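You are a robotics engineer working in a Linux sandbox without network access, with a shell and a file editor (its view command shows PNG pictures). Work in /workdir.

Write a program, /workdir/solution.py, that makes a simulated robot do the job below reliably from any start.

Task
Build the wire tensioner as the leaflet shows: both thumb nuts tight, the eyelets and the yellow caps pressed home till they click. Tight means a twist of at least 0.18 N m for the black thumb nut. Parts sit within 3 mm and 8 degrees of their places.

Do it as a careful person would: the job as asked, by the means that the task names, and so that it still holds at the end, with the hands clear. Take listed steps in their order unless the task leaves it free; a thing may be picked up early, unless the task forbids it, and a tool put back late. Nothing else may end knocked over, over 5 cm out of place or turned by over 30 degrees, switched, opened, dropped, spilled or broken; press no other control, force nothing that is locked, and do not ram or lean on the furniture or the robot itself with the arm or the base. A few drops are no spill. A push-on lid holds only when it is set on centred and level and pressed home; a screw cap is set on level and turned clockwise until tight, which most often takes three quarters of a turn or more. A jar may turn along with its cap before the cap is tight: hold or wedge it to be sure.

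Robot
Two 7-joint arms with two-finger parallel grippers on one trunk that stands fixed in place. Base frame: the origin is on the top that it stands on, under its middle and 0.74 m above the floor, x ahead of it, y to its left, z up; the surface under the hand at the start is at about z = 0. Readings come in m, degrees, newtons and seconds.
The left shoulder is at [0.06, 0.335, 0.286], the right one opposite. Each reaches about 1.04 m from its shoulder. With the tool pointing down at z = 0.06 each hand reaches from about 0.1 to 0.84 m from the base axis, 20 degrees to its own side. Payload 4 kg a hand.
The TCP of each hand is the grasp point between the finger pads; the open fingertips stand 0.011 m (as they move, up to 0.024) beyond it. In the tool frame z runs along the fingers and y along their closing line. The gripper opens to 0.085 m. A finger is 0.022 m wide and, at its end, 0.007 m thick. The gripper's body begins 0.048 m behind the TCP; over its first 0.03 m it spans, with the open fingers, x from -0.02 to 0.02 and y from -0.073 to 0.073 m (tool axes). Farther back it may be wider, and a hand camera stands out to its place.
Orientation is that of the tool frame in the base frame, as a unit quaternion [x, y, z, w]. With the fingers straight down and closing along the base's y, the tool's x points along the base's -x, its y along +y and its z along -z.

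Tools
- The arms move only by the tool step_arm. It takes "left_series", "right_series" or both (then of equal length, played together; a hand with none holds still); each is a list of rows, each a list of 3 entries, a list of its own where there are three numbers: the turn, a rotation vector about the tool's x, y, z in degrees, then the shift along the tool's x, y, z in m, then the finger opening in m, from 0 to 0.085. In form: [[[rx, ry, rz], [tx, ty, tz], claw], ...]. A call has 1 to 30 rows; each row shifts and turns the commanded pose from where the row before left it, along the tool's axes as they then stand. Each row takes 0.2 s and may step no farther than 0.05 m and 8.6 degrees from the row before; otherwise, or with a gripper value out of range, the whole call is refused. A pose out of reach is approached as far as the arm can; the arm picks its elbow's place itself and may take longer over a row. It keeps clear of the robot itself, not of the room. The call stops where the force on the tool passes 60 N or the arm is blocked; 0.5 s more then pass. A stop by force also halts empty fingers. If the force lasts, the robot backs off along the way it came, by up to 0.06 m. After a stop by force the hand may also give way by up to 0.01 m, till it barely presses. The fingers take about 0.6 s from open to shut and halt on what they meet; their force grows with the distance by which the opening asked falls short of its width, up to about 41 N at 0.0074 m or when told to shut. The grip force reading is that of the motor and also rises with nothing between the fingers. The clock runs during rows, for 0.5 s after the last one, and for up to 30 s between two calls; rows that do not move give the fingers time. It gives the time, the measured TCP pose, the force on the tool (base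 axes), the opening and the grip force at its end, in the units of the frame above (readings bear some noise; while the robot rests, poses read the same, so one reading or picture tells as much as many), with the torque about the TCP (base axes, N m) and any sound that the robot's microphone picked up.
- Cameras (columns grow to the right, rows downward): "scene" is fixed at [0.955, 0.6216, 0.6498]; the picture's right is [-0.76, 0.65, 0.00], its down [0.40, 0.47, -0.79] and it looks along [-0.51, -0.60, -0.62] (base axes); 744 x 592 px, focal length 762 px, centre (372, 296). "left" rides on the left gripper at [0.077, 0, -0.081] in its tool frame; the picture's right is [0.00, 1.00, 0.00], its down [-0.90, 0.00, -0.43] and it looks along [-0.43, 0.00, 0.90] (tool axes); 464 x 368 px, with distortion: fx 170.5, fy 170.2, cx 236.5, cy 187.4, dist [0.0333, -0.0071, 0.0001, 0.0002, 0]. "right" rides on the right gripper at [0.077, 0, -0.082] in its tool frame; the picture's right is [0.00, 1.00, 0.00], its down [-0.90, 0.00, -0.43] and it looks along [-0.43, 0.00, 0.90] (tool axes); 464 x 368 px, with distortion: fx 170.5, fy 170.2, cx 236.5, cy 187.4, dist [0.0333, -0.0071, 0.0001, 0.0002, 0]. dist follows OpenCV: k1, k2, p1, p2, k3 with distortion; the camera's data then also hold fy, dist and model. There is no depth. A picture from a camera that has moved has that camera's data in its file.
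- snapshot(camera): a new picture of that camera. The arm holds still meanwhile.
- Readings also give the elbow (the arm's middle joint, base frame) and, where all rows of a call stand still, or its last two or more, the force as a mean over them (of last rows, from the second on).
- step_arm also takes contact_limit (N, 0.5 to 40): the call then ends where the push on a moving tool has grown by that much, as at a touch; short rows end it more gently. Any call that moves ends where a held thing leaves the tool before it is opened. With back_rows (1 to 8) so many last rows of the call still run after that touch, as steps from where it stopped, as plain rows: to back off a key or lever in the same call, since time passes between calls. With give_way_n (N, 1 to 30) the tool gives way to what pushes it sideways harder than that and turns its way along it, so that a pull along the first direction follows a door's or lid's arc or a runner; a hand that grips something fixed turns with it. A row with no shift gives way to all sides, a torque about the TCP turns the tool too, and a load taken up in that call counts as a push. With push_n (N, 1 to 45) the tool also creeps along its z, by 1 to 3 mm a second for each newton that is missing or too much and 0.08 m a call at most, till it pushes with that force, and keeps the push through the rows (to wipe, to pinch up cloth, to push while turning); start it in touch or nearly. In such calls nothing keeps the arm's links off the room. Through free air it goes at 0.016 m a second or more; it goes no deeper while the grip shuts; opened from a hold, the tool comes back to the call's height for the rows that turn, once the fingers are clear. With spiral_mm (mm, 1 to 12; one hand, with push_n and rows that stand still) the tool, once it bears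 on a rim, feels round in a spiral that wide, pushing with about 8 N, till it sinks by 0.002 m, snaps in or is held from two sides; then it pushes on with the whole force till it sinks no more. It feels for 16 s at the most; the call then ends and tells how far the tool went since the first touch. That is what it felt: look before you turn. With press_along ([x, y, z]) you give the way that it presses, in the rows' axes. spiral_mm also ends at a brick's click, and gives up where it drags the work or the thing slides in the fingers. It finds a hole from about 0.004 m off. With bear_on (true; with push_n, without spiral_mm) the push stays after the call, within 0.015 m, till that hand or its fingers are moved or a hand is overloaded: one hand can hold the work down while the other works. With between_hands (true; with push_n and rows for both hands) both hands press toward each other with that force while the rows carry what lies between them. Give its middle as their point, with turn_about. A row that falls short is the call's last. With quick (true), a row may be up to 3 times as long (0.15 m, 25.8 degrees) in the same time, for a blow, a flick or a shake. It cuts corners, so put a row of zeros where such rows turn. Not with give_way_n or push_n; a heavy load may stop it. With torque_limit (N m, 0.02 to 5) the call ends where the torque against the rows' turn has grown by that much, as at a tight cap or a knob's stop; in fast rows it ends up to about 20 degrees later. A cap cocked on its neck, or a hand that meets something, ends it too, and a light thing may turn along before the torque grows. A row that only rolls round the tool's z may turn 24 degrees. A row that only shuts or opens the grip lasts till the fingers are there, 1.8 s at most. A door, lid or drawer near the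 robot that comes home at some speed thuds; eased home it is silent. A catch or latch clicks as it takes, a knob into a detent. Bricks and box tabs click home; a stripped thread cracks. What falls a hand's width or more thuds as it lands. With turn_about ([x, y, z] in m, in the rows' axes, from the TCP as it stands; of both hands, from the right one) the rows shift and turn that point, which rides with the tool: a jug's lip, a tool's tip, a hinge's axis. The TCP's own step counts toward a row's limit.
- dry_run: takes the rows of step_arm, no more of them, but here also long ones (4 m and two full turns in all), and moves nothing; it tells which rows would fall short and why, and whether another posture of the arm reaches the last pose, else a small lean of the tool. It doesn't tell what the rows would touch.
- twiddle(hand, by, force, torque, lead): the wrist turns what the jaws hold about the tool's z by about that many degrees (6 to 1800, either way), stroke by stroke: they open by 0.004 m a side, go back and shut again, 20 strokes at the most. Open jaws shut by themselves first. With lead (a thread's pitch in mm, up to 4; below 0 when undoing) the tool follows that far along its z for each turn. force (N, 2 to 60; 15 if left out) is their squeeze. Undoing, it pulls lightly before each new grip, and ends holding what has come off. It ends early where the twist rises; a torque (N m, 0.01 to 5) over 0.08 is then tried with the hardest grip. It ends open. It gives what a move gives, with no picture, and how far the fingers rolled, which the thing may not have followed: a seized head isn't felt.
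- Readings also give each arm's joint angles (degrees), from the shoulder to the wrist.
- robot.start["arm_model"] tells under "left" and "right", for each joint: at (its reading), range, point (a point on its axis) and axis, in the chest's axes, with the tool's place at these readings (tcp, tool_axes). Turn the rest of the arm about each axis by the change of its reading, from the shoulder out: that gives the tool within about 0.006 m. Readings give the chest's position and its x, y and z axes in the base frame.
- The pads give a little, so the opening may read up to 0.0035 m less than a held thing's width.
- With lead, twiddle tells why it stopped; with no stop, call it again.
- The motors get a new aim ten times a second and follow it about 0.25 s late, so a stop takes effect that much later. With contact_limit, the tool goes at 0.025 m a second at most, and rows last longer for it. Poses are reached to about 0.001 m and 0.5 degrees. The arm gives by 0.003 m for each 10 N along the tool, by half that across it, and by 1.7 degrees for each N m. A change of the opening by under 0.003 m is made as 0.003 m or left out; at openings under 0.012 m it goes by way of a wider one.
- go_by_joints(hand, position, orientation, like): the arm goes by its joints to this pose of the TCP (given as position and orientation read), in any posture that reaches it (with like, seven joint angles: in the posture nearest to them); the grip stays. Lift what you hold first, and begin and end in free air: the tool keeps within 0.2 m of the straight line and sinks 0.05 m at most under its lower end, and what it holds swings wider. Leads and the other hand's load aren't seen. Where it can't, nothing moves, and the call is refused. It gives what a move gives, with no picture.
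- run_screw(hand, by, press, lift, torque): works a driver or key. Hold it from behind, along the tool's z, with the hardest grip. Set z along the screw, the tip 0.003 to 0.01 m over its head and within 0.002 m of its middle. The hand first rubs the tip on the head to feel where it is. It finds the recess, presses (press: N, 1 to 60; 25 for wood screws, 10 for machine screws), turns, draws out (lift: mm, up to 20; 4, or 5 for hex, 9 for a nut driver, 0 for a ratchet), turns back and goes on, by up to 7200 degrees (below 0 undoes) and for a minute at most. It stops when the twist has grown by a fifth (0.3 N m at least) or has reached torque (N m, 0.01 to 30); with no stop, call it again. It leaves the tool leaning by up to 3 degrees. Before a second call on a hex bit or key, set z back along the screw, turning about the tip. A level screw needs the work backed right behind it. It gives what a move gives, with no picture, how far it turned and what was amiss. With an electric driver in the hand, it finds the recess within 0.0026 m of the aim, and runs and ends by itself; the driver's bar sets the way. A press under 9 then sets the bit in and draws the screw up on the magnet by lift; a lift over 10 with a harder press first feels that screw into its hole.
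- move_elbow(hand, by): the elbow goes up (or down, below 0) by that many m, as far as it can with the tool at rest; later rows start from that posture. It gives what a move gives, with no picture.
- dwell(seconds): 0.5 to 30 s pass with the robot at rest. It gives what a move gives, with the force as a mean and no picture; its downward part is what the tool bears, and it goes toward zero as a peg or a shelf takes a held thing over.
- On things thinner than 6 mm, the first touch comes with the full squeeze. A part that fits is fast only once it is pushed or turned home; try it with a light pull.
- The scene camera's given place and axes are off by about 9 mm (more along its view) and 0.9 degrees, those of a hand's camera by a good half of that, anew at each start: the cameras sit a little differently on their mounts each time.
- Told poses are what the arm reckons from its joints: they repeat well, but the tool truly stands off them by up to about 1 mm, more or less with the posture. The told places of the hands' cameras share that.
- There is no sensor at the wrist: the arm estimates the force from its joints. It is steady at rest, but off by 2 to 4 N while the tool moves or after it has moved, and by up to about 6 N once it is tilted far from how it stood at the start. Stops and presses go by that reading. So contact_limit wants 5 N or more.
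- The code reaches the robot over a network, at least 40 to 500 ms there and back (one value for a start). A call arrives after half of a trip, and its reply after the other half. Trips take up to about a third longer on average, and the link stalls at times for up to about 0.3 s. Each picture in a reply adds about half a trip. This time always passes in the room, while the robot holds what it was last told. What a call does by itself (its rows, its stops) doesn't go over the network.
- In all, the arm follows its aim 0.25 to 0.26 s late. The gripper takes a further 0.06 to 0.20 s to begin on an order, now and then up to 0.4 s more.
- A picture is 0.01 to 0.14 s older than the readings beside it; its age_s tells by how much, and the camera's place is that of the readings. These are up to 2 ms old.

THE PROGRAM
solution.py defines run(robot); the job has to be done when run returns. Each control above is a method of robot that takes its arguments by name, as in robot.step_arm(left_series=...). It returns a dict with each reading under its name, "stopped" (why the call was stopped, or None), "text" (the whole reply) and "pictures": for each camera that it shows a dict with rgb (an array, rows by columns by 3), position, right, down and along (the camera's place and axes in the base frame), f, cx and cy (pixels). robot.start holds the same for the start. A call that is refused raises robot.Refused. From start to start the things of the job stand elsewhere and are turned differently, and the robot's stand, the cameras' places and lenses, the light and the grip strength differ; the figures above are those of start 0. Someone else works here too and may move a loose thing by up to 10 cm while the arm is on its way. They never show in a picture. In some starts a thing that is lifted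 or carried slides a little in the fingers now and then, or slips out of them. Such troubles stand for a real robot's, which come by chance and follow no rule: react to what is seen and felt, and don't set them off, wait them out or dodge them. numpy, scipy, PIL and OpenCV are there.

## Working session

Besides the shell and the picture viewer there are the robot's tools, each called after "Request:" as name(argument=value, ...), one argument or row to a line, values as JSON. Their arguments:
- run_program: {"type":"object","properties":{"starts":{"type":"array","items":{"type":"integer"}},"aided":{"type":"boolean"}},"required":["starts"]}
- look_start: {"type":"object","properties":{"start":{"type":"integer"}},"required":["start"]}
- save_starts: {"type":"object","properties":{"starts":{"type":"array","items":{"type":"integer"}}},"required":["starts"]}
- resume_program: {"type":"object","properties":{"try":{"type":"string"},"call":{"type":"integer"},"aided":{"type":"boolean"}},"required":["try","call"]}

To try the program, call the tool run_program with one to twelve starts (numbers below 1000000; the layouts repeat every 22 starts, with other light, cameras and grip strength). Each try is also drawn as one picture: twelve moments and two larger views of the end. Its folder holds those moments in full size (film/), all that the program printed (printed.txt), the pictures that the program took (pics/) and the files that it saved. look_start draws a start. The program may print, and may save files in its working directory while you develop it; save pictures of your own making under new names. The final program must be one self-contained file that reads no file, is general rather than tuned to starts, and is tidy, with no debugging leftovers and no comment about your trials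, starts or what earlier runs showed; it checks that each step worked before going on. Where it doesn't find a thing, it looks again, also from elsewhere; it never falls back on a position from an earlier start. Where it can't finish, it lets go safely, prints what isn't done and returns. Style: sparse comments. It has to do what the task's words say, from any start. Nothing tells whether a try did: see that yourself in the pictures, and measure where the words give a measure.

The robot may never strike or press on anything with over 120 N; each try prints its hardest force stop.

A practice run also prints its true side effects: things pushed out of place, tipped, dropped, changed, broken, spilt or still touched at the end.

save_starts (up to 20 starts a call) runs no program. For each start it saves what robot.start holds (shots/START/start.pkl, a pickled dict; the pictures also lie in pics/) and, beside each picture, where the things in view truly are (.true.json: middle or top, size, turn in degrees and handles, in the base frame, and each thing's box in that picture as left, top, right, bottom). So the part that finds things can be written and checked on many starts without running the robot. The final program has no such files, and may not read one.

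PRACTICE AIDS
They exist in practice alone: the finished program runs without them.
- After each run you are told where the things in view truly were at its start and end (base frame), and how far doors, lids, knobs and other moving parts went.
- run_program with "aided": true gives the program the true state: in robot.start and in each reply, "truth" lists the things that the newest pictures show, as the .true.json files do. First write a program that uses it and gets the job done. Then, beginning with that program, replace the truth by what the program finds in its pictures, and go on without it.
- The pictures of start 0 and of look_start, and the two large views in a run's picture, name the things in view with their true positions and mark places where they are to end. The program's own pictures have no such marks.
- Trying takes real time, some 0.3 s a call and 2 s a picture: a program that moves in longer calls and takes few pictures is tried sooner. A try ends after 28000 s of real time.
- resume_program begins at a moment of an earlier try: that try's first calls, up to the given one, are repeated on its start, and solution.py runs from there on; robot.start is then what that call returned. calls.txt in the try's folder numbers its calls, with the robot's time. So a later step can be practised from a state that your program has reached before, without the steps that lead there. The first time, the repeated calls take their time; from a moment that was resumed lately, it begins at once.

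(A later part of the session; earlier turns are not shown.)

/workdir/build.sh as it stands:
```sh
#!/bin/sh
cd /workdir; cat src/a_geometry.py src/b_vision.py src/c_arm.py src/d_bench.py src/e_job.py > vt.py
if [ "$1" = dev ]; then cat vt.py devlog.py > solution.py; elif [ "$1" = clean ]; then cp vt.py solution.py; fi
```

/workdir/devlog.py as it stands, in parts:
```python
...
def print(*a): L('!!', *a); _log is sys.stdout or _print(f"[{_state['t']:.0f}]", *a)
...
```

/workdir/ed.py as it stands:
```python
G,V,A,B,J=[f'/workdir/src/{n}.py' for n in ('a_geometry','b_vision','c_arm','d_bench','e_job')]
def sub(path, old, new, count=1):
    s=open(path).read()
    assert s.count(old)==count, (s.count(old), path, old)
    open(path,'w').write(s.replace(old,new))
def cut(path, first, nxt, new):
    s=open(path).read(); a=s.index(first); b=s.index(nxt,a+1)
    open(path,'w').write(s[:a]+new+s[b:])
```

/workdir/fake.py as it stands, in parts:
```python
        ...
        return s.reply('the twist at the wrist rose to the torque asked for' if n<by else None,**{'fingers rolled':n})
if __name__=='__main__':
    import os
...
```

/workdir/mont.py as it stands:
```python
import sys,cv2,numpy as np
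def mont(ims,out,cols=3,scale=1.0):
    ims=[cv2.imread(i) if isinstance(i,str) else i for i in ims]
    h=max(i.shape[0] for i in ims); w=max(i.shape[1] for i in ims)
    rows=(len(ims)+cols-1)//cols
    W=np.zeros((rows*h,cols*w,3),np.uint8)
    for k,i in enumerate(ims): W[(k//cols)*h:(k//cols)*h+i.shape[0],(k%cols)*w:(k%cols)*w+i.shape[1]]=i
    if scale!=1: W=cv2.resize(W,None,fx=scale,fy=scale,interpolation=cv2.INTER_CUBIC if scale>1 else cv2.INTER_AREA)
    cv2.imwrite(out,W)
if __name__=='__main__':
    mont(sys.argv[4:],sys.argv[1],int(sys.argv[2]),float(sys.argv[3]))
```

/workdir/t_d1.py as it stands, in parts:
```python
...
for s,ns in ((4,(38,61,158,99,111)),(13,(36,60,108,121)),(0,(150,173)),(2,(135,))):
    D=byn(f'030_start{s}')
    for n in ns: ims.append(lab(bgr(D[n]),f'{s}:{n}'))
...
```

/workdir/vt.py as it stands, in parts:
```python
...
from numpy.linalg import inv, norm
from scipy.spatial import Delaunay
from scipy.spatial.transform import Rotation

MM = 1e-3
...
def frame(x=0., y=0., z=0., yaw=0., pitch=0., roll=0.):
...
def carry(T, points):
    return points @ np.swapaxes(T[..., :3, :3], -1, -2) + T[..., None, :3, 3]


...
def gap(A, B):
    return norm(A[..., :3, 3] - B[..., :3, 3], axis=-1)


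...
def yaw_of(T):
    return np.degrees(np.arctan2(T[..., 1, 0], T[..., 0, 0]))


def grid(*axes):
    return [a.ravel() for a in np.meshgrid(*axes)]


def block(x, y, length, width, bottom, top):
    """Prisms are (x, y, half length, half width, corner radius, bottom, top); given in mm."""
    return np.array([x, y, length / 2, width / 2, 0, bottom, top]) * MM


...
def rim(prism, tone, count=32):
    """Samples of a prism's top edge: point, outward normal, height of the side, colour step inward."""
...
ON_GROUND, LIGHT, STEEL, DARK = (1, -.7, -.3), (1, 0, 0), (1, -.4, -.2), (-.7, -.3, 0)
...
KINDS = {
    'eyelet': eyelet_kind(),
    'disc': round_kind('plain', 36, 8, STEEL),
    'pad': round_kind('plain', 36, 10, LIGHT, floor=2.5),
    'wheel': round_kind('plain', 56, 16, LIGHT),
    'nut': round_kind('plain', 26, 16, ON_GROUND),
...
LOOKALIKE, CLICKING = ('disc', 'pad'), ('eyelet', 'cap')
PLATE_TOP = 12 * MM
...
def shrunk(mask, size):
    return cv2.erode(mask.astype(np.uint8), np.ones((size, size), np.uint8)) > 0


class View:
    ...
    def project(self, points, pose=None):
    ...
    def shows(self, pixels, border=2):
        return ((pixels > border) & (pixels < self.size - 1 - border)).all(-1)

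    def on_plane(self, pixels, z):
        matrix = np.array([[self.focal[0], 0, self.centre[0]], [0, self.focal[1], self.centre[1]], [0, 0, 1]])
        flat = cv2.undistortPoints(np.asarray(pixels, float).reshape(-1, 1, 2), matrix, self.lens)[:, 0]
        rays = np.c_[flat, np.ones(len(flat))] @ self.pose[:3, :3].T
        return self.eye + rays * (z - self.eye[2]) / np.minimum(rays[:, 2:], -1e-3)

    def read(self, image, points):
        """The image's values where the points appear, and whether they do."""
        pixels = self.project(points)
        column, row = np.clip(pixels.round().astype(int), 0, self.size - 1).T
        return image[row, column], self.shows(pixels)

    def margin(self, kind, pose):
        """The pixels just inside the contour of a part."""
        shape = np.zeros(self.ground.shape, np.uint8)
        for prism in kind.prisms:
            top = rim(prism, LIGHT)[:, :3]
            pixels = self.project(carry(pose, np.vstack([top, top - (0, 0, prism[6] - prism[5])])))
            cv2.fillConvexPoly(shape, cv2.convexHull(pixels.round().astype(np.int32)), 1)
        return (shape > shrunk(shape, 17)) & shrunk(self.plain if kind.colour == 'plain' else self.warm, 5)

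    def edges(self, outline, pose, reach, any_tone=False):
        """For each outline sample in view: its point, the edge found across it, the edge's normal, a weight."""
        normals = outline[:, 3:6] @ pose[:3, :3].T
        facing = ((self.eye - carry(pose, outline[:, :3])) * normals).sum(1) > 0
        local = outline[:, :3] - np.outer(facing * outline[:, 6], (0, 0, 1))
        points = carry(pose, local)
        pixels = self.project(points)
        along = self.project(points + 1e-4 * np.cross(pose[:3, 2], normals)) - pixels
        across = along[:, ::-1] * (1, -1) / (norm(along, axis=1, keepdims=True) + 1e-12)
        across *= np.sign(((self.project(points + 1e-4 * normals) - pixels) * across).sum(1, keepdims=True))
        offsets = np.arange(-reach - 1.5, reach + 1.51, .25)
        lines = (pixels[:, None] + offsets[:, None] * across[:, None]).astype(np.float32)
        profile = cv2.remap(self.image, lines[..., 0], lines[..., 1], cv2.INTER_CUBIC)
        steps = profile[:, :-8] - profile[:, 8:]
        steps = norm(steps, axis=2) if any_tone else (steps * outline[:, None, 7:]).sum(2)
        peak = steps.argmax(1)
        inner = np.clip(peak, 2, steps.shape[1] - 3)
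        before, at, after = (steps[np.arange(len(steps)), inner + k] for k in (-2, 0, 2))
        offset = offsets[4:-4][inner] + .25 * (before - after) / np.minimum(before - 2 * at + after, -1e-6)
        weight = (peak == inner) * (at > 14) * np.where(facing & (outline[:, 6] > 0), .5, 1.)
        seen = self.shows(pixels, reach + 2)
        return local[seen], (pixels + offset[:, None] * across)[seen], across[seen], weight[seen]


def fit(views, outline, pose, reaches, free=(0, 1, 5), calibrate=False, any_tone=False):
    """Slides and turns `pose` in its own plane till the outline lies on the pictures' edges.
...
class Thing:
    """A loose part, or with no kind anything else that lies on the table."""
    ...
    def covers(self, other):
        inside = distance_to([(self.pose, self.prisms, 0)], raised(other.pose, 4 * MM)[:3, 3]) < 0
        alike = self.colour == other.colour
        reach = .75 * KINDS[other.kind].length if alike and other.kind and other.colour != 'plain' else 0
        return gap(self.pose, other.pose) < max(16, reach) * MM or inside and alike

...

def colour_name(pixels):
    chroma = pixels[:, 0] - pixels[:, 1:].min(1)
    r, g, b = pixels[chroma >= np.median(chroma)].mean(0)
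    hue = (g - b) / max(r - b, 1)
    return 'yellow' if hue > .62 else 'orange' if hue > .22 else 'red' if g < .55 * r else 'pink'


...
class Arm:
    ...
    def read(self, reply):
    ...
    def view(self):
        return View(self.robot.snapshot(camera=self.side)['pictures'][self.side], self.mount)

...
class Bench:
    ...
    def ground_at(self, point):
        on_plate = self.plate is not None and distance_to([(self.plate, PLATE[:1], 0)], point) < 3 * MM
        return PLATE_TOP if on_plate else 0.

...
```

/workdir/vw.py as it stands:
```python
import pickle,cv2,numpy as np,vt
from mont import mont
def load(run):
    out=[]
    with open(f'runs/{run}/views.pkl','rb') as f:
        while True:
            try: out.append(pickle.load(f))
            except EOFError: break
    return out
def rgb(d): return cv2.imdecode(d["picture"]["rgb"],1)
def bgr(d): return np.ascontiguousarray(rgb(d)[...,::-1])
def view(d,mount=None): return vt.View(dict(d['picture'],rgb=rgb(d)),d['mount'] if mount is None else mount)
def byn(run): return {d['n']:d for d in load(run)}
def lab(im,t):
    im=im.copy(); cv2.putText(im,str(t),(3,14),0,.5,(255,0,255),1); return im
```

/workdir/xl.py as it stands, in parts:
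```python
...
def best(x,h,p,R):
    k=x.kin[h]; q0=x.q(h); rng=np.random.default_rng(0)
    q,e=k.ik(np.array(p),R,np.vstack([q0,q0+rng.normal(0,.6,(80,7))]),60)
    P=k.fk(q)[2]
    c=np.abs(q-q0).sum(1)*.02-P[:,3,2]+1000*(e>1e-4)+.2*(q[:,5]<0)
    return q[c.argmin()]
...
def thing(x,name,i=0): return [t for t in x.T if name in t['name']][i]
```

```bash
cd /workdir; cp -r src src_ctx7; cat > p.py <<'E'
from ed import *
sub(G,"from scipy.spatial import Delaunay\n","from scipy.ndimage import binary_fill_holes\nfrom scipy.spatial import Delaunay\n")
cut(V,"    def margin(self","    def edges(",'''    def shape(self, prisms, pose):
        """The pixels that a part covers."""
        shape = np.zeros(self.ground.shape, np.uint8)
        for prism in prisms:
            top = rim(prism, LIGHT)[:, :3]
            pixels = self.project(carry(pose, np.vstack([top, top - (0, 0, prism[6] - prism[5])])))
            cv2.fillConvexPoly(shape, cv2.convexHull(pixels.round().astype(np.int32)), 1)
        return shape > 0

    def margin(self, kind, pose):
        """The pixels just inside the contour of a part."""
        shape = self.shape(kind.prisms, pose)
        return (shape > shrunk(shape, 17)) & shrunk(self.plain if kind.colour == 'plain' else self.warm, 5)

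    def whiteness(self, mask):
        table = np.median(self.image[self.green][:, 1]) if self.green.any() else 140.
        return np.percentile(self.image[mask][:, 0], 70) / min(255, 1.7 * table)

''')
s=open(V).read()
a=s.index("def colour_name(pixels)")
s=s[:a]+'''def colour_of(pixels):
    r, g, b = np.moveaxis(pixels, -1, 0)
    hue = (g - b) / np.maximum(r - b, 1)
    return np.select([hue > .62, hue > .22, g < .55 * r], ['yellow', 'orange', 'red'], 'pink')


def match(view, name, place, whiteness):
    """The part whose outline fits best about a place, or None. A pad passes for a disc."""
    kind, found = KINDS[name], []
    if name == 'pad' or kind.colour == 'plain' and (name == 'nut') != (whiteness < .38):
        return None
    for yaw in [-yaw_of(place)] if kind.is_round else range(0, 360, 30 if name == 'eyelet' else 90):
        start = place @ frame(yaw=yaw) @ frame(4 * MM * (name == 'eyelet'))
        pose, support = fit([view], kind.outline, start, (4, 3, 2, 1.5), (0, 1) if kind.is_round else (0, 1, 5))
        if support > (.5 if kind.colour == 'plain' else .15) and gap(pose, start) < 12 * MM:
            found.append(Thing(name, kind.colour, pose, kind.prisms, gap(place, view.pose), whiteness, support))
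    return best_of(found)


def best_of(things):
    return max(filter(None, things), key=lambda thing: thing.support, default=None)


def identify(view, colour, whiteness, contour, ground):
    """The thing that a blob shows, by the outline that fits it best."""
    corners = view.on_plane(contour, ground + 6 * MM)[:, :2]
    (x, y), sides, angle = cv2.minAreaRect((corners / MM).astype(np.float32))
    pose = frame(x * MM, y * MM, ground, angle)
    away = gap(pose, view.pose)
    if away > .75 or view.eye[2] < .4 * away:
        return None
    blur = 3 * away / view.focal[0] / MM
    slant = norm(pose[:2, 3] - view.eye[:2]) / view.eye[2]
    found = []
    for name, kind in KINDS.items():
        spread = blur + slant * kind.height / MM
        if (kind.colour == colour and .7 * kind.length - blur < max(sides) < 1.25 * kind.length + spread
                and .7 * kind.width - blur < min(sides) < 1.3 * kind.width + spread):
            found.append(match(view, name, pose, whiteness))
    if min(sides) > 10 + blur and max(sides) < 190:
        found.append(Thing(None, colour, pose, [block(0, 0, *sides, 0, 22 if max(sides) > 70 else 14)], away, whiteness))
    return best_of(found)


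def sight(view, ground_at, known=()):
    """All things that stand out whole against the table or the plate, once the known ones are cut away."""
    rest = shrunk(~np.any([view.shape(thing.prisms, thing.pose) for thing in known], axis=0), 5) if known else True
    things = []
    for mask, is_warm in ((view.warm & rest, True), (view.plain & shrunk(~view.warm, 3) & rest, False)):
        contours, tree = cv2.findContours(mask.astype(np.uint8), cv2.RETR_CCOMP, cv2.CHAIN_APPROX_NONE)
        for contour, links in zip(contours, tree[0] if contours else ()):
            if links[3] >= 0 or not 8 <= len(contour) < 900 or not view.shows(contour).all():
                continue
            blob = cv2.drawContours(np.zeros(mask.shape, np.uint8), [contour], 0, 1, -1) > 0
            ground = ground_at(view.on_plane(contour.mean(0), PLATE_TOP)[0])
            if (view.ground if ground else view.green)[shrunk(~blob, 5) > shrunk(~blob, 11)].mean() < .4:
                continue
            pixels = view.image[blob & mask]
            chroma = pixels[:, 0] - pixels[:, 1:].min(1)
            colour = str(colour_of(pixels[chroma >= np.median(chroma)].mean(0))) if is_warm else 'plain'
            things.append(identify(view, colour, view.whiteness(blob & mask), contour, ground))
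    return list(filter(None, things))


def seek(view, name, ground_at):
    """Parts of one kind near the camera, also where they touch other things or lie on them."""
    name = 'disc' if name in LOOKALIKE else name
    kind, span = KINDS[name], np.arange(-180, 180) * MM
    x, y = grid(span, span)
    points = np.c_[x, y, 0 * x] + (*view.eye[:2], kind.height + 6 * MM)
    mask = view.plain if kind.colour == 'plain' else view.warm & (colour_of(view.image) == kind.colour)
    flat = binary_fill_holes(np.all(view.read(mask, points), axis=0).reshape(len(span), -1))
    cores = cv2.distanceTransform(flat.astype(np.uint8), cv2.DIST_L2, 5) > .38 * kind.width
    things = []
    for contour in cv2.findContours(cores.astype(np.uint8), cv2.RETR_EXTERNAL, cv2.CHAIN_APPROX_NONE)[0]:
        middle, _, angle = cv2.minAreaRect(contour)
        point = points[0] + np.r_[middle, 0] * MM
        places = [frame(*view.on_plane(view.project(point), z + kind.height)[0, :2], z, angle)
                  for z in ground_at(point) + np.array([0, 6, 12, 18]) * MM]
        whiteness = view.whiteness(view.shape(kind.prisms, places[0]))
        things.append(best_of(match(view, name, place, whiteness) for place in places))
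    return [thing for thing in things if thing and thing.support > .4]

'''
open(V,'w').write(s)
E
python p.py; ./build.sh dev
cat > t_det.py <<'E'
# detection of every true part near the camera, on the aided drop run
import sys,collections,time
from vw import *
from vt import *
def kind_of(name):
    n=name.lower()
    for k,w in (('eyelet','eyelet'),('disc','disc'),('disc','pad'),('wheel','wheel'),('nut','nut'),('lever','arm'),('pulley','pulley'),('cap','cap')):
        if w in n.split(): return k
if __name__=='__main__':
  C=collections.Counter(); T=0;N=0; fp=[]; new=[]
  for s in (0,2,4,13):
    for d in load(f'030_start{s}'):
        tr=d['truth']; pl=[t for t in tr if 'plate' in t['name']]
        if not pl or not d['mount'].any(): continue
        b=Bench(); b.plate=frame(*pl[0]['centre'][:2],0,pl[0]['yaw']); v=view(d)
        base=sight(v,b.ground_at)
        for k in ('eyelet','disc','wheel','nut','lever','pulley','cap'):
            t0=time.time(); found=seek(v,k,b.ground_at); T+=time.time()-t0; N+=1
            for f in found:
                c=carry(f.pose,np.array([[0,0,KINDS[k].height/2]]))[0]
                m=[t for t in tr if kind_of(t['name'])==k and norm(np.subtract(t['centre'],c)[:2])<.015]
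                had=any(o.kind and o.covers(f) for o in base)
                if not m: C[k,'false']+=1; fp.append((s,d['n'],k,f))
                elif not had: C[k,'new']+=1; new.append((s,d['n'],k,f)); print(s,d['n'],k,'err',((c-m[0]['centre'])*1e3).round(),'s%.2f'%f.support,'tilt',m[0]['tilt'],'z',m[0]['centre'][2],'away %.2f'%f.seen_from)
                else: C[k,'had']+=1
  print(sorted(C.items()),T/N)
  for s,n,k,f in fp: print('FP',s,n,k,(f.pose[:3,3]*1e3).round(),'%.2f'%f.support)
  pickle.dump((fp,new),open('det.pkl','wb'))
E
python t_det.py 2>&1 | tail -120
```

```text
0 187 disc err [ 3. -2. -6.] s0.78 tilt 0 z 0.028 away 0.26
0 187 wheel err [  3.  -2. -10.] s0.62 tilt 8 z 0.036 away 0.25
0 189 disc err [ 3. -2. -6.] s0.81 tilt 0 z 0.028 away 0.25
0 189 wheel err [  5.  -1. -10.] s0.66 tilt 8 z 0.036 away 0.24
0 191 disc err [0. 1. 0.] s0.69 tilt 0 z 0.028 away 0.23
0 191 nut err [-3. -0.  6.] s0.57 tilt 0 z 0.02 away 0.24
0 191 cap err [-1. -0.  0.] s1.00 tilt 0 z 0.019 away 0.25
0 194 disc err [ 4. -2. -6.] s0.81 tilt 0 z 0.028 away 0.26
0 194 wheel err [  3.  -2. -10.] s0.62 tilt 8 z 0.036 away 0.25
2 30 cap err [1. 1. 0.] s0.84 tilt 0 z 0.007 away 0.13
2 42 cap err [2. 1. 0.] s0.78 tilt 0 z 0.007 away 0.13
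2 57 cap err [ 2. -2.  0.] s0.84 tilt 0 z 0.007 away 0.14
2 63 disc err [2. 1. 0.] s0.91 tilt 0 z 0.004 away 0.29
2 63 cap err [-8.  1.  0.] s0.70 tilt 0 z 0.007 away 0.27
2 72 eyelet err [ 0.  0. -1.] s0.81 tilt 90 z 0.007 away 0.14
2 85 eyelet err [ 1. -1. -1.] s0.76 tilt 90 z 0.007 away 0.14
2 103 disc err [-1.  0.  0.] s0.81 tilt 0 z 0.004 away 0.16
2 109 disc err [-1.  1.  0.] s0.75 tilt 0 z 0.004 away 0.25
2 123 eyelet err [-0. -3. -1.] s0.97 tilt 90 z 0.019 away 0.25
2 123 nut err [-2. -8.  7.] s0.53 tilt 90 z 0.013 away 0.27
2 123 pulley err [ 1. -1.  0.] s0.91 tilt 0 z 0.018 away 0.23
2 123 cap err [ 2. -2.  6.] s0.88 tilt 0 z 0.019 away 0.23
2 125 pulley err [-0. -3.  0.] s0.94 tilt 0 z 0.018 away 0.20
2 125 cap err [ 1. -2. -6.] s0.81 tilt 0 z 0.019 away 0.20
2 135 eyelet err [-1. -3. -1.] s1.00 tilt 90 z 0.019 away 0.25
2 135 nut err [-4. -7.  7.] s0.56 tilt 90 z 0.013 away 0.26
2 135 pulley err [ 0. -2.  0.] s0.94 tilt 0 z 0.018 away 0.22
2 135 cap err [-1. -1. -6.] s0.88 tilt 0 z 0.019 away 0.23
2 135 cap err [-1. -2.  0.] s0.91 tilt 0 z 0.019 away 0.24
2 156 wheel err [1. 1. 0.] s0.81 tilt 0 z 0.008 away 0.12
2 162 pulley err [2. 1. 0.] s0.94 tilt 0 z 0.018 away 0.25
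2 162 cap err [-2.  1. -6.] s0.81 tilt 0 z 0.019 away 0.26
2 174 pulley err [ 0.  0. -6.] s0.94 tilt 0 z 0.018 away 0.25
2 174 cap err [-0.  0. -6.] s0.91 tilt 0 z 0.019 away 0.25
2 176 pulley err [-0. -1. -6.] s0.94 tilt 0 z 0.018 away 0.33
2 176 cap err [ -2.  -3. -12.] s0.91 tilt 0 z 0.019 away 0.34
2 178 pulley err [ 3. -1.  6.] s0.84 tilt 0 z 0.018 away 0.25
2 178 cap err [ -5.  -1. -12.] s0.84 tilt 0 z 0.019 away 0.28
2 180 wheel err [-2. -1.  0.] s0.75 tilt 0 z 0.008 away 0.27
2 180 nut err [-1. -4.  1.] s0.59 tilt 90 z 0.013 away 0.29
2 180 pulley err [ 0. -1.  0.] s0.91 tilt 0 z 0.018 away 0.25
2 180 cap err [ 1. -1.  6.] s0.88 tilt 0 z 0.019 away 0.24
2 185 pulley err [1. 1. 0.] s0.94 tilt 0 z 0.018 away 0.24
2 185 cap err [-1. -0. -6.] s0.81 tilt 0 z 0.019 away 0.25
2 187 pulley err [ 1.  1. -6.] s0.94 tilt 0 z 0.018 away 0.31
2 187 cap err [ -1.   1. -12.] s0.88 tilt 0 z 0.019 away 0.32
2 189 eyelet err [-3.  1.  5.] s0.91 tilt 90 z 0.007 away 0.27
2 189 disc err [2. 2. 0.] s1.00 tilt 0 z 0.016 away 0.28
2 189 pulley err [1. 0. 0.] s0.75 tilt 0 z 0.018 away 0.25
2 189 cap err [1. 1. 0.] s0.78 tilt 0 z 0.019 away 0.26
2 192 eyelet err [-4.  2.  5.] s0.84 tilt 90 z 0.007 away 0.30
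2 192 pulley err [1. 1. 0.] s0.97 tilt 0 z 0.018 away 0.24
2 192 cap err [0. 2. 0.] s0.88 tilt 0 z 0.019 away 0.25
4 32 cap err [ 1. -1.  0.] s0.72 tilt 0 z 0.007 away 0.13
4 44 cap err [ 2. -1. -0.] s0.88 tilt 0 z 0.007 away 0.13
4 63 lever err [ -0.   2. -12.] s0.66 tilt 0 z 0.016 away 0.18
4 75 eyelet err [-0. -4.  5.] s0.74 tilt 90 z 0.019 away 0.25
4 75 cap err [  6.   7. -13.] s0.69 tilt 89 z 0.02 away 0.28
4 78 disc err [-0.  0. -1.] s0.93 tilt 0 z 0.005 away 0.25
4 78 disc err [ 0.  1. -1.] s0.86 tilt 0 z 0.005 away 0.21
4 99 eyelet err [ 0.  1. -1.] s0.80 tilt 90 z 0.019 away 0.23
4 99 cap err [ 1. -3.  5.] s0.75 tilt 89 z 0.02 away 0.21
4 128 disc err [-1.  1. -1.] s0.56 tilt 0 z 0.005 away 0.12
4 128 disc err [0. 0. 0.] s0.66 tilt 0 z 0.004 away 0.13
4 135 eyelet err [-3. -4. -1.] s0.41 tilt 90 z 0.019 away 0.22
4 135 eyelet err [-3. -4. -1.] s0.41 tilt 90 z 0.019 away 0.23
4 135 pulley err [ 0. -1.  0.] s1.00 tilt 0 z 0.018 away 0.22
4 148 eyelet err [-2.  5.  5.] s0.65 tilt 90 z 0.019 away 0.22
4 148 pulley err [0. 0. 0.] s1.00 tilt 0 z 0.018 away 0.21
4 152 pulley err [1. 0. 0.] s0.94 tilt 0 z 0.018 away 0.16
4 152 cap err [-0. -0. -1.] s0.59 tilt 90 z 0.008 away 0.13
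4 158 pulley err [-1. -1.  0.] s0.97 tilt 0 z 0.018 away 0.25
4 160 eyelet err [-0. -1. -1.] s0.78 tilt 90 z 0.019 away 0.19
4 160 pulley err [-0. -0.  0.] s1.00 tilt 0 z 0.018 away 0.18
4 177 cap err [-3. -2.  6.] s0.96 tilt 180 z 0.007 away 0.26
4 184 nut err [-6. -4. -3.] s0.53 tilt 46 z 0.023 away 0.27
13 26 disc err [-1. -1. -0.] s1.00 tilt 0 z 0.004 away 0.29
13 30 cap err [3. 2. 0.] s0.81 tilt 0 z 0.007 away 0.13
13 36 disc err [0. 2. 0.] s1.00 tilt 0 z 0.004 away 0.23
13 60 cap err [-7.  4. 17.] s0.81 tilt 85 z 0.008 away 0.23
13 82 cap err [4. 4. 6.] s1.00 tilt 0 z 0.007 away 0.28
13 138 disc err [-0.  2. -0.] s0.78 tilt 0 z 0.004 away 0.13
13 138 disc err [1. 8. 5.] s0.84 tilt 0 z 0.005 away 0.18
[(('cap', 'false'), 5), (('cap', 'had'), 134), (('cap', 'new'), 29), (('disc', 'false'), 29), (('disc', 'had'), 106), (('disc', 'new'), 25), (('eyelet', 'false'), 1), (('eyelet', 'had'), 73), (('eyelet', 'new'), 12), (('lever', 'had'), 13), (('lever', 'new'), 1), (('nut', 'false'), 1), (('nut', 'had'), 43), (('nut', 'new'), 7), (('pulley', 'had'), 62), (('pulley', 'new'), 17), (('wheel', 'had'), 20), (('wheel', 'new'), 7)] 0.046566823026636145
FP 0 27 disc [191. 129.   6.] 0.53
FP 0 39 disc [196. 126.   6.] 0.56
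FP 0 74 disc [250.   3.   0.] 0.53
FP 0 114 disc [191. 125.   0.] 0.53
FP 0 116 disc [193. 124.   0.] 0.62
FP 0 128 disc [248.   2.   0.] 0.66
FP 0 138 disc [245.  49.   6.] 0.62
FP 0 176 disc [548. 117.  12.] 1.00
FP 0 178 disc [546. 109.  12.] 1.00
FP 0 180 disc [539. 111.  12.] 1.00
FP 0 182 disc [545. 114.  18.] 1.00
FP 0 187 disc [548. 110.  12.] 1.00
FP 0 187 nut [526. -42.  12.] 0.53
FP 0 189 disc [544. 108.  12.] 1.00
FP 0 191 disc [539. 111.  12.] 1.00
FP 0 194 disc [548. 109.  12.] 0.97
FP 2 68 disc [827.  35.  12.] 0.53
FP 2 81 disc [832.  40.   0.] 0.53
FP 2 113 disc [633. 173.   0.] 0.56
FP 2 156 disc [484. 143.   0.] 0.59
FP 2 187 disc [ 545. -180.    0.] 0.53
FP 4 38 disc [453.   2.  18.] 0.53
FP 4 52 disc [ 117. -156.    0.] 0.53
FP 4 99 disc [462.  11.   6.] 0.53
FP 4 111 cap [206. 120.  18.] 0.84
FP 4 113 disc [ 122. -157.    0.] 0.56
FP 4 124 cap [195. 149.  18.] 0.66
FP 4 188 disc [177.  74.   0.] 0.53
FP 13 60 disc [ 336. -315.    6.] 0.59
FP 13 86 cap [310.   3.  18.] 0.69
FP 13 111 eyelet [160. -49.  12.] 0.41
FP 13 111 disc [  43. -149.    0.] 0.56
FP 13 123 disc [ 339. -319.    0.] 0.56
FP 13 127 cap [ 329. -280.   18.] 0.53
FP 13 138 disc [388. 289.   0.] 0.62
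FP 13 165 cap [ 317. -233.   18.] 0.47
```

```bash
cd /workdir; cat > p.py <<'E'
from ed import *
cut(V,"    things = []\n    for contour in cv2.findContours(cores","\n\n",'''    things = []
    for contour in cv2.findContours(cores.astype(np.uint8), cv2.RETR_EXTERNAL, cv2.CHAIN_APPROX_NONE)[0]:
        middle, _, angle = cv2.minAreaRect(contour)
        pixel = view.project(points[0] + np.r_[middle, 0] * MM)
        ground, best = ground_at(view.on_plane(pixel, PLATE_TOP)[0]), None
        for z in ground + np.array([0, 6, 12, 18]) * MM:
            place = frame(*view.on_plane(pixel, z + kind.height)[0, :2], z, angle)
            shape = view.shape(kind.prisms, place)
            thing = mask[shape].mean() > .5 and match(view, name, place, view.whiteness(shape))
            if thing and thing.support > (best.support + .2 if best else .45):
                best = thing
        things.append(best)
    return list(filter(None, things))
''')
E
python p.py; ./build.sh dev; python t_det.py > det.txt; grep -v "^FP" det.txt | awk '{ if ($0 ~ /err/) { gsub(/\[/," [ "); gsub(/\]/," ] "); if ($8!="0." && $8!="-0." && $8!="-1." && $8!="1.") print } else print }'; grep FP det.txt; grep -h -A0 "took" runs/028_*/log.txt | grep -o "op [0-9.]*" | awk '{print int($2)}' | sort -n | uniq -c | tr '\n' ' '
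```

```text
0 150 disc err  [ -2. -1. -6. ]  s0.59 tilt 0 z 0.028 away 0.21
0 173 wheel err  [  0. -0. -4. ]  s0.88 tilt 8 z 0.036 away 0.23
0 176 disc err  [  3.  0. -6. ]  s0.59 tilt 0 z 0.028 away 0.26
0 176 wheel err  [ -1. -0.  2. ]  s0.81 tilt 8 z 0.036 away 0.25
0 178 disc err  [   6.  -3. -12. ]  s0.59 tilt 0 z 0.028 away 0.34
0 178 wheel err  [  2.  0. -4. ]  s0.81 tilt 8 z 0.036 away 0.32
0 180 disc err  [  2. -1. -6. ]  s0.59 tilt 0 z 0.028 away 0.24
0 180 wheel err  [  1.  0. -4. ]  s0.72 tilt 8 z 0.036 away 0.23
0 180 nut err  [ -2.  0.  6. ]  s0.59 tilt 0 z 0.02 away 0.24
0 182 disc err  [  4. -1. -6. ]  s0.59 tilt 0 z 0.028 away 0.26
0 182 wheel err  [   3.  -1. -10. ]  s0.53 tilt 8 z 0.036 away 0.26
0 187 disc err  [   6.  -4. -12. ]  s0.59 tilt 0 z 0.028 away 0.27
0 187 wheel err  [   3.  -2. -10. ]  s0.62 tilt 8 z 0.036 away 0.25
0 189 disc err  [  3. -2. -6. ]  s0.81 tilt 0 z 0.028 away 0.25
0 189 wheel err  [   3.  -4. -16. ]  s0.53 tilt 8 z 0.036 away 0.25
0 191 disc err  [  1. -1. -6. ]  s0.59 tilt 0 z 0.028 away 0.24
0 191 wheel err  [  1. -0. -4. ]  s0.78 tilt 8 z 0.036 away 0.22
0 191 nut err  [ -3. -0.  6. ]  s0.57 tilt 0 z 0.02 away 0.24
0 194 disc err  [  4. -2. -6. ]  s0.81 tilt 0 z 0.028 away 0.26
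0 194 wheel err  [   3.  -2. -10. ]  s0.62 tilt 8 z 0.036 away 0.25
2 123 nut err  [ -2. -8.  7. ]  s0.53 tilt 90 z 0.013 away 0.27
2 123 cap err  [  2. -2.  6. ]  s0.88 tilt 0 z 0.019 away 0.23
2 135 nut err  [ -4. -7.  7. ]  s0.56 tilt 90 z 0.013 away 0.26
4 63 lever err  [  -0.   2. -12. ]  s0.66 tilt 0 z 0.016 away 0.18
4 99 cap err  [  2. -5. 11. ]  s0.88 tilt 89 z 0.02 away 0.21
4 179 cap err  [ -8. -4. 17. ]  s0.78 tilt 90 z 0.02 away 0.24
4 184 nut err  [ -6. -4. -3. ]  s0.53 tilt 46 z 0.023 away 0.27
4 186 nut err  [ -5. -5.  9. ]  s0.62 tilt 46 z 0.023 away 0.24
[(('cap', 'false'), 2), (('cap', 'had'), 127), (('cap', 'new'), 28), (('disc', 'false'), 11), (('disc', 'had'), 106), (('disc', 'new'), 25), (('eyelet', 'had'), 25), (('eyelet', 'new'), 6), (('lever', 'had'), 5), (('lever', 'new'), 1), (('nut', 'false'), 1), (('nut', 'had'), 43), (('nut', 'new'), 8), (('pulley', 'had'), 61), (('pulley', 'new'), 17), (('wheel', 'had'), 20), (('wheel', 'new'), 11)] 0.04766923975158524
FP 0 176 disc [548. 117.  12.] 1.00
FP 0 178 disc [546. 109.  12.] 1.00
FP 0 180 disc [539. 111.  12.] 1.00
FP 0 182 disc [548. 115.  12.] 0.88
FP 0 187 disc [548. 110.  12.] 1.00
FP 0 187 nut [526. -42.  12.] 0.53
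FP 0 189 disc [544. 108.  12.] 1.00
FP 0 191 disc [539. 111.  12.] 1.00
FP 0 194 disc [548. 109.  12.] 0.97
FP 2 156 disc [484. 143.   0.] 0.59
FP 2 187 disc [ 545. -180.    0.] 0.53
FP 4 111 cap [206. 120.  18.] 0.84
FP 13 138 disc [388. 289.   0.] 0.62
FP 13 165 cap [ 317. -233.   18.] 0.47
      1 6       1 14      29 15      21 16       5 21      36 22       2 24      42 25      16 26       3 30      15 31      10 32       6 34      17 35       5 36       2 39       4 40       6 54       4 55       3 56 
```

```bash
cd /workdir; cat > t_d2.py <<'E'
from vw import *
from vt import *
fp,new=pickle.load(open('det.pkl','rb'))
ims=[]
for s,n,k,f in fp[:1]+fp[5:6]+fp[9:]:
    d=byn(f'030_start{s}')[n]; v=view(d); im=bgr(d)
    for p in v.project(carry(f.pose,KINDS[k].outline[:,:3])): cv2.circle(im,tuple(p.round().astype(int)),0,(255,0,255),1)
    c=v.project(f.pose[:3,3]).round().astype(int); im=cv2.copyMakeBorder(im,60,60,60,60,0)[c[1]:c[1]+120,c[0]:c[0]+120]
    ims.append(lab(cv2.resize(im,None,fx=3,fy=3),f'{s}:{n} {k}'))
mont(ims,'a.png',4)
E
python t_d2.py
```

```text
Traceback (most recent call last):
  File "/workdir/t_d2.py", line 8, in <module>
    c=v.project(f.pose[:3,3]).round().astype(int); im=cv2.copyMakeBorder(im,60,60,60,60,0)[c[1]:c[1]+120,c[0]:c[0]+120]
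                                                                                           ~^^^
IndexError: index 1 is out of bounds for axis 0 with size 1
```

View /workdir/a.png

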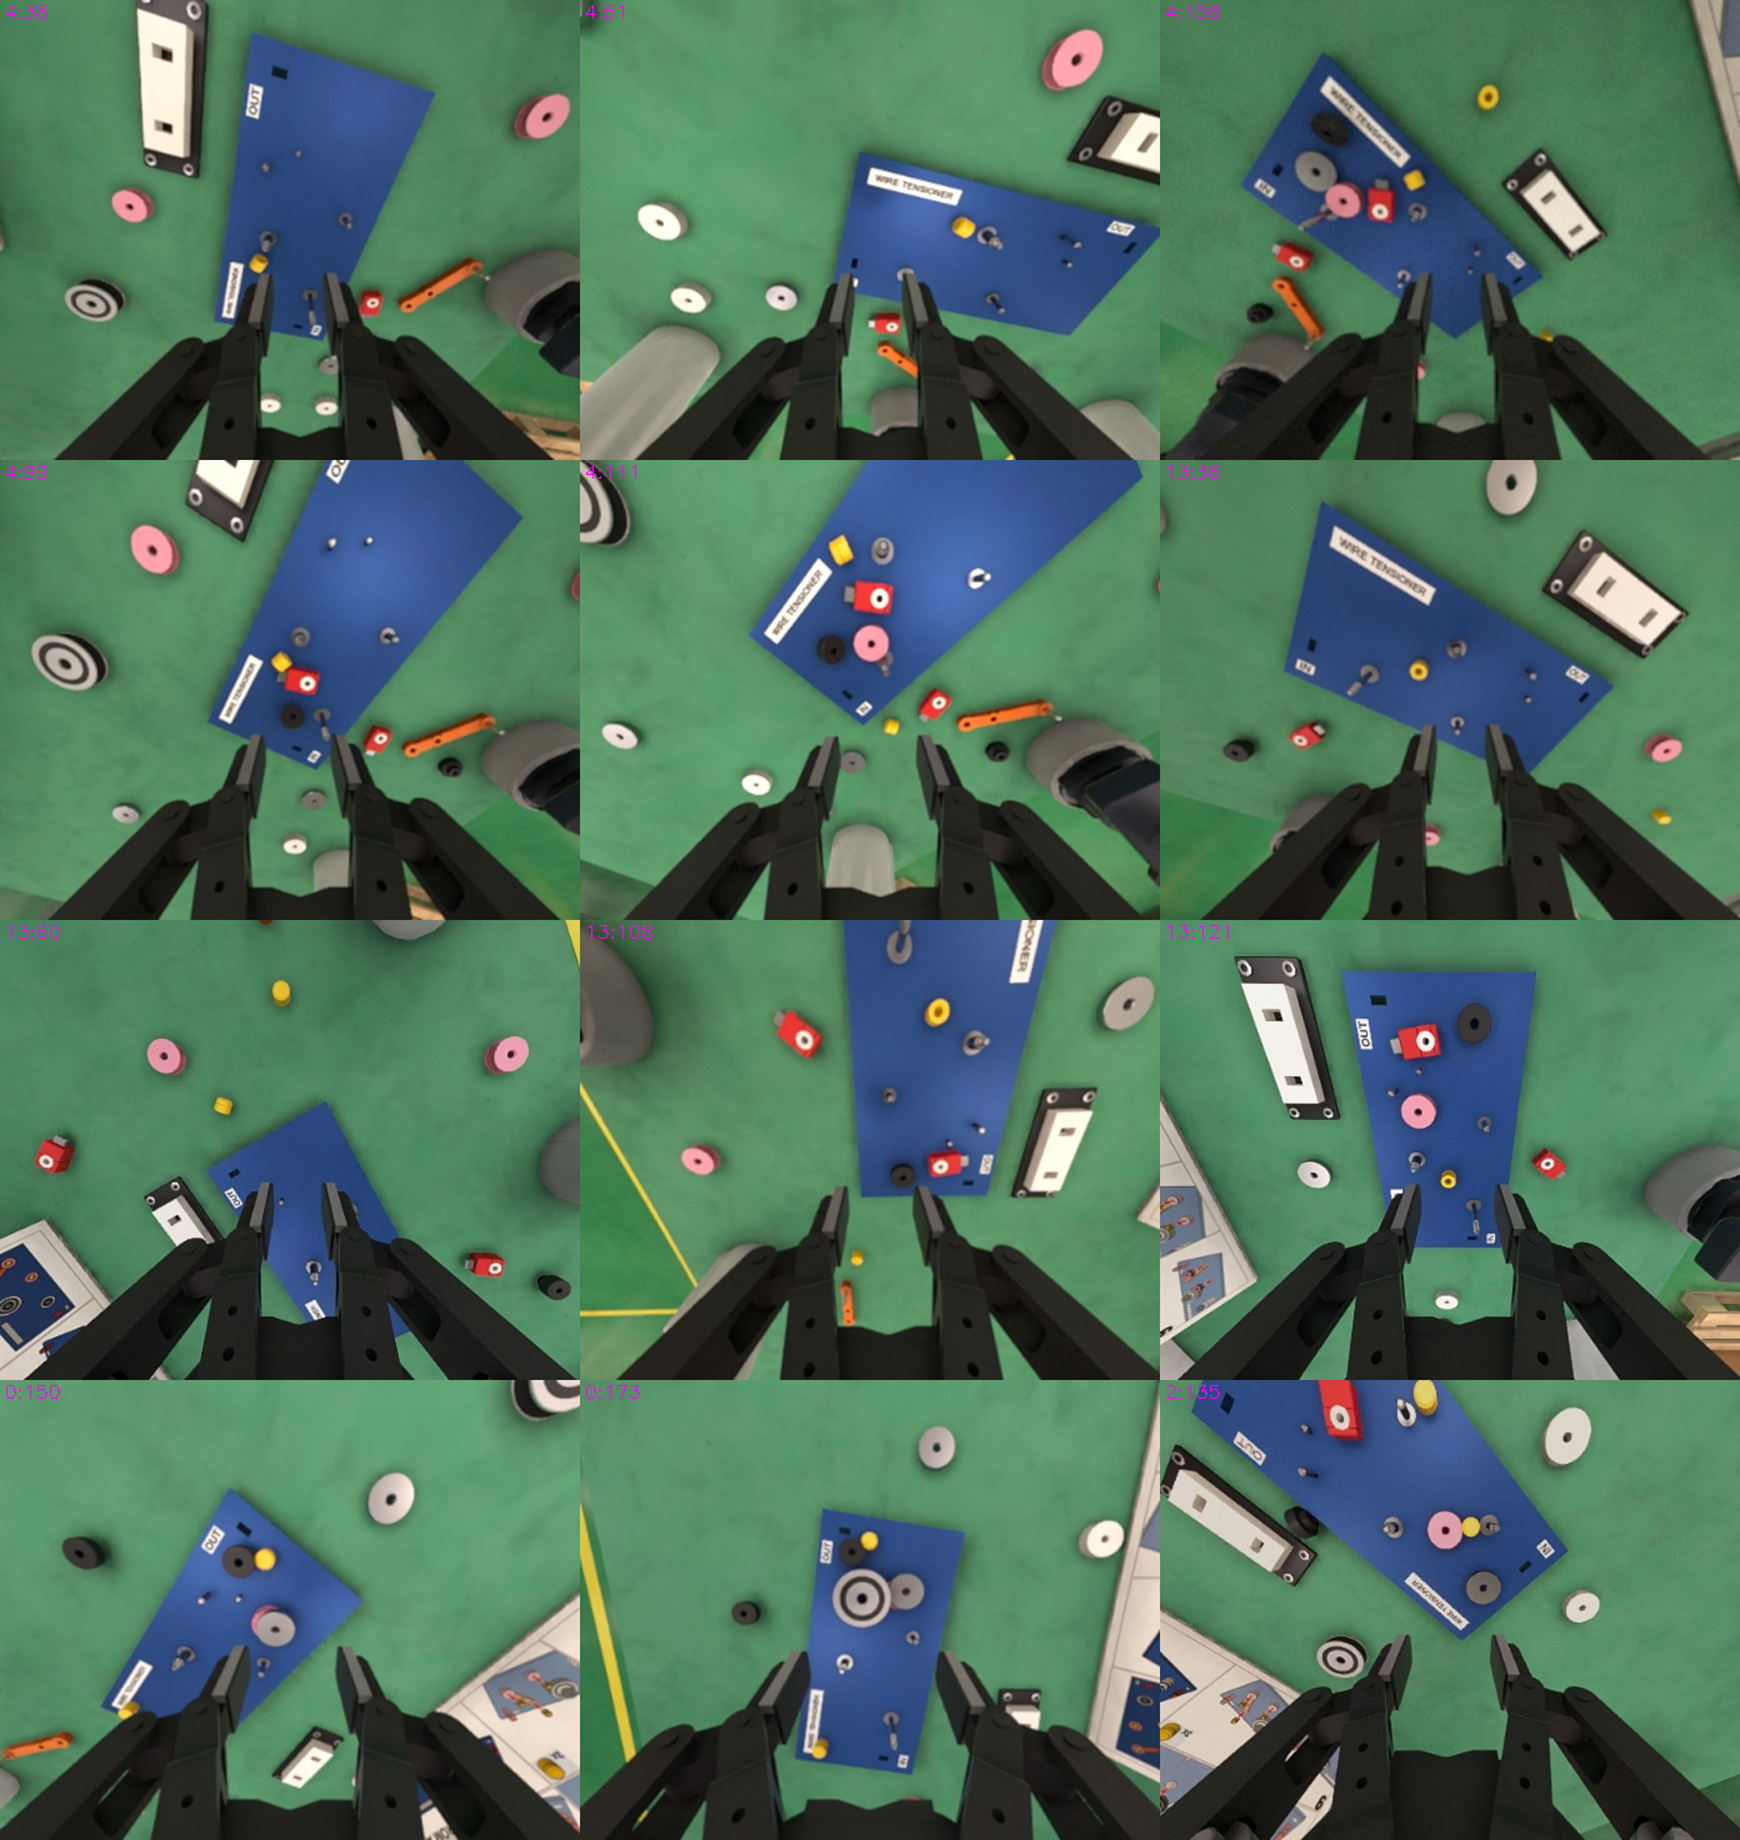

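```bash
cd /workdir; sed -i 's/c=v.project(f.pose\[:3,3\]).round/c=v.project(f.pose[:3,3])[0].round/' t_d2.py; python t_d2.py && echo ok
```

```text
ok
```

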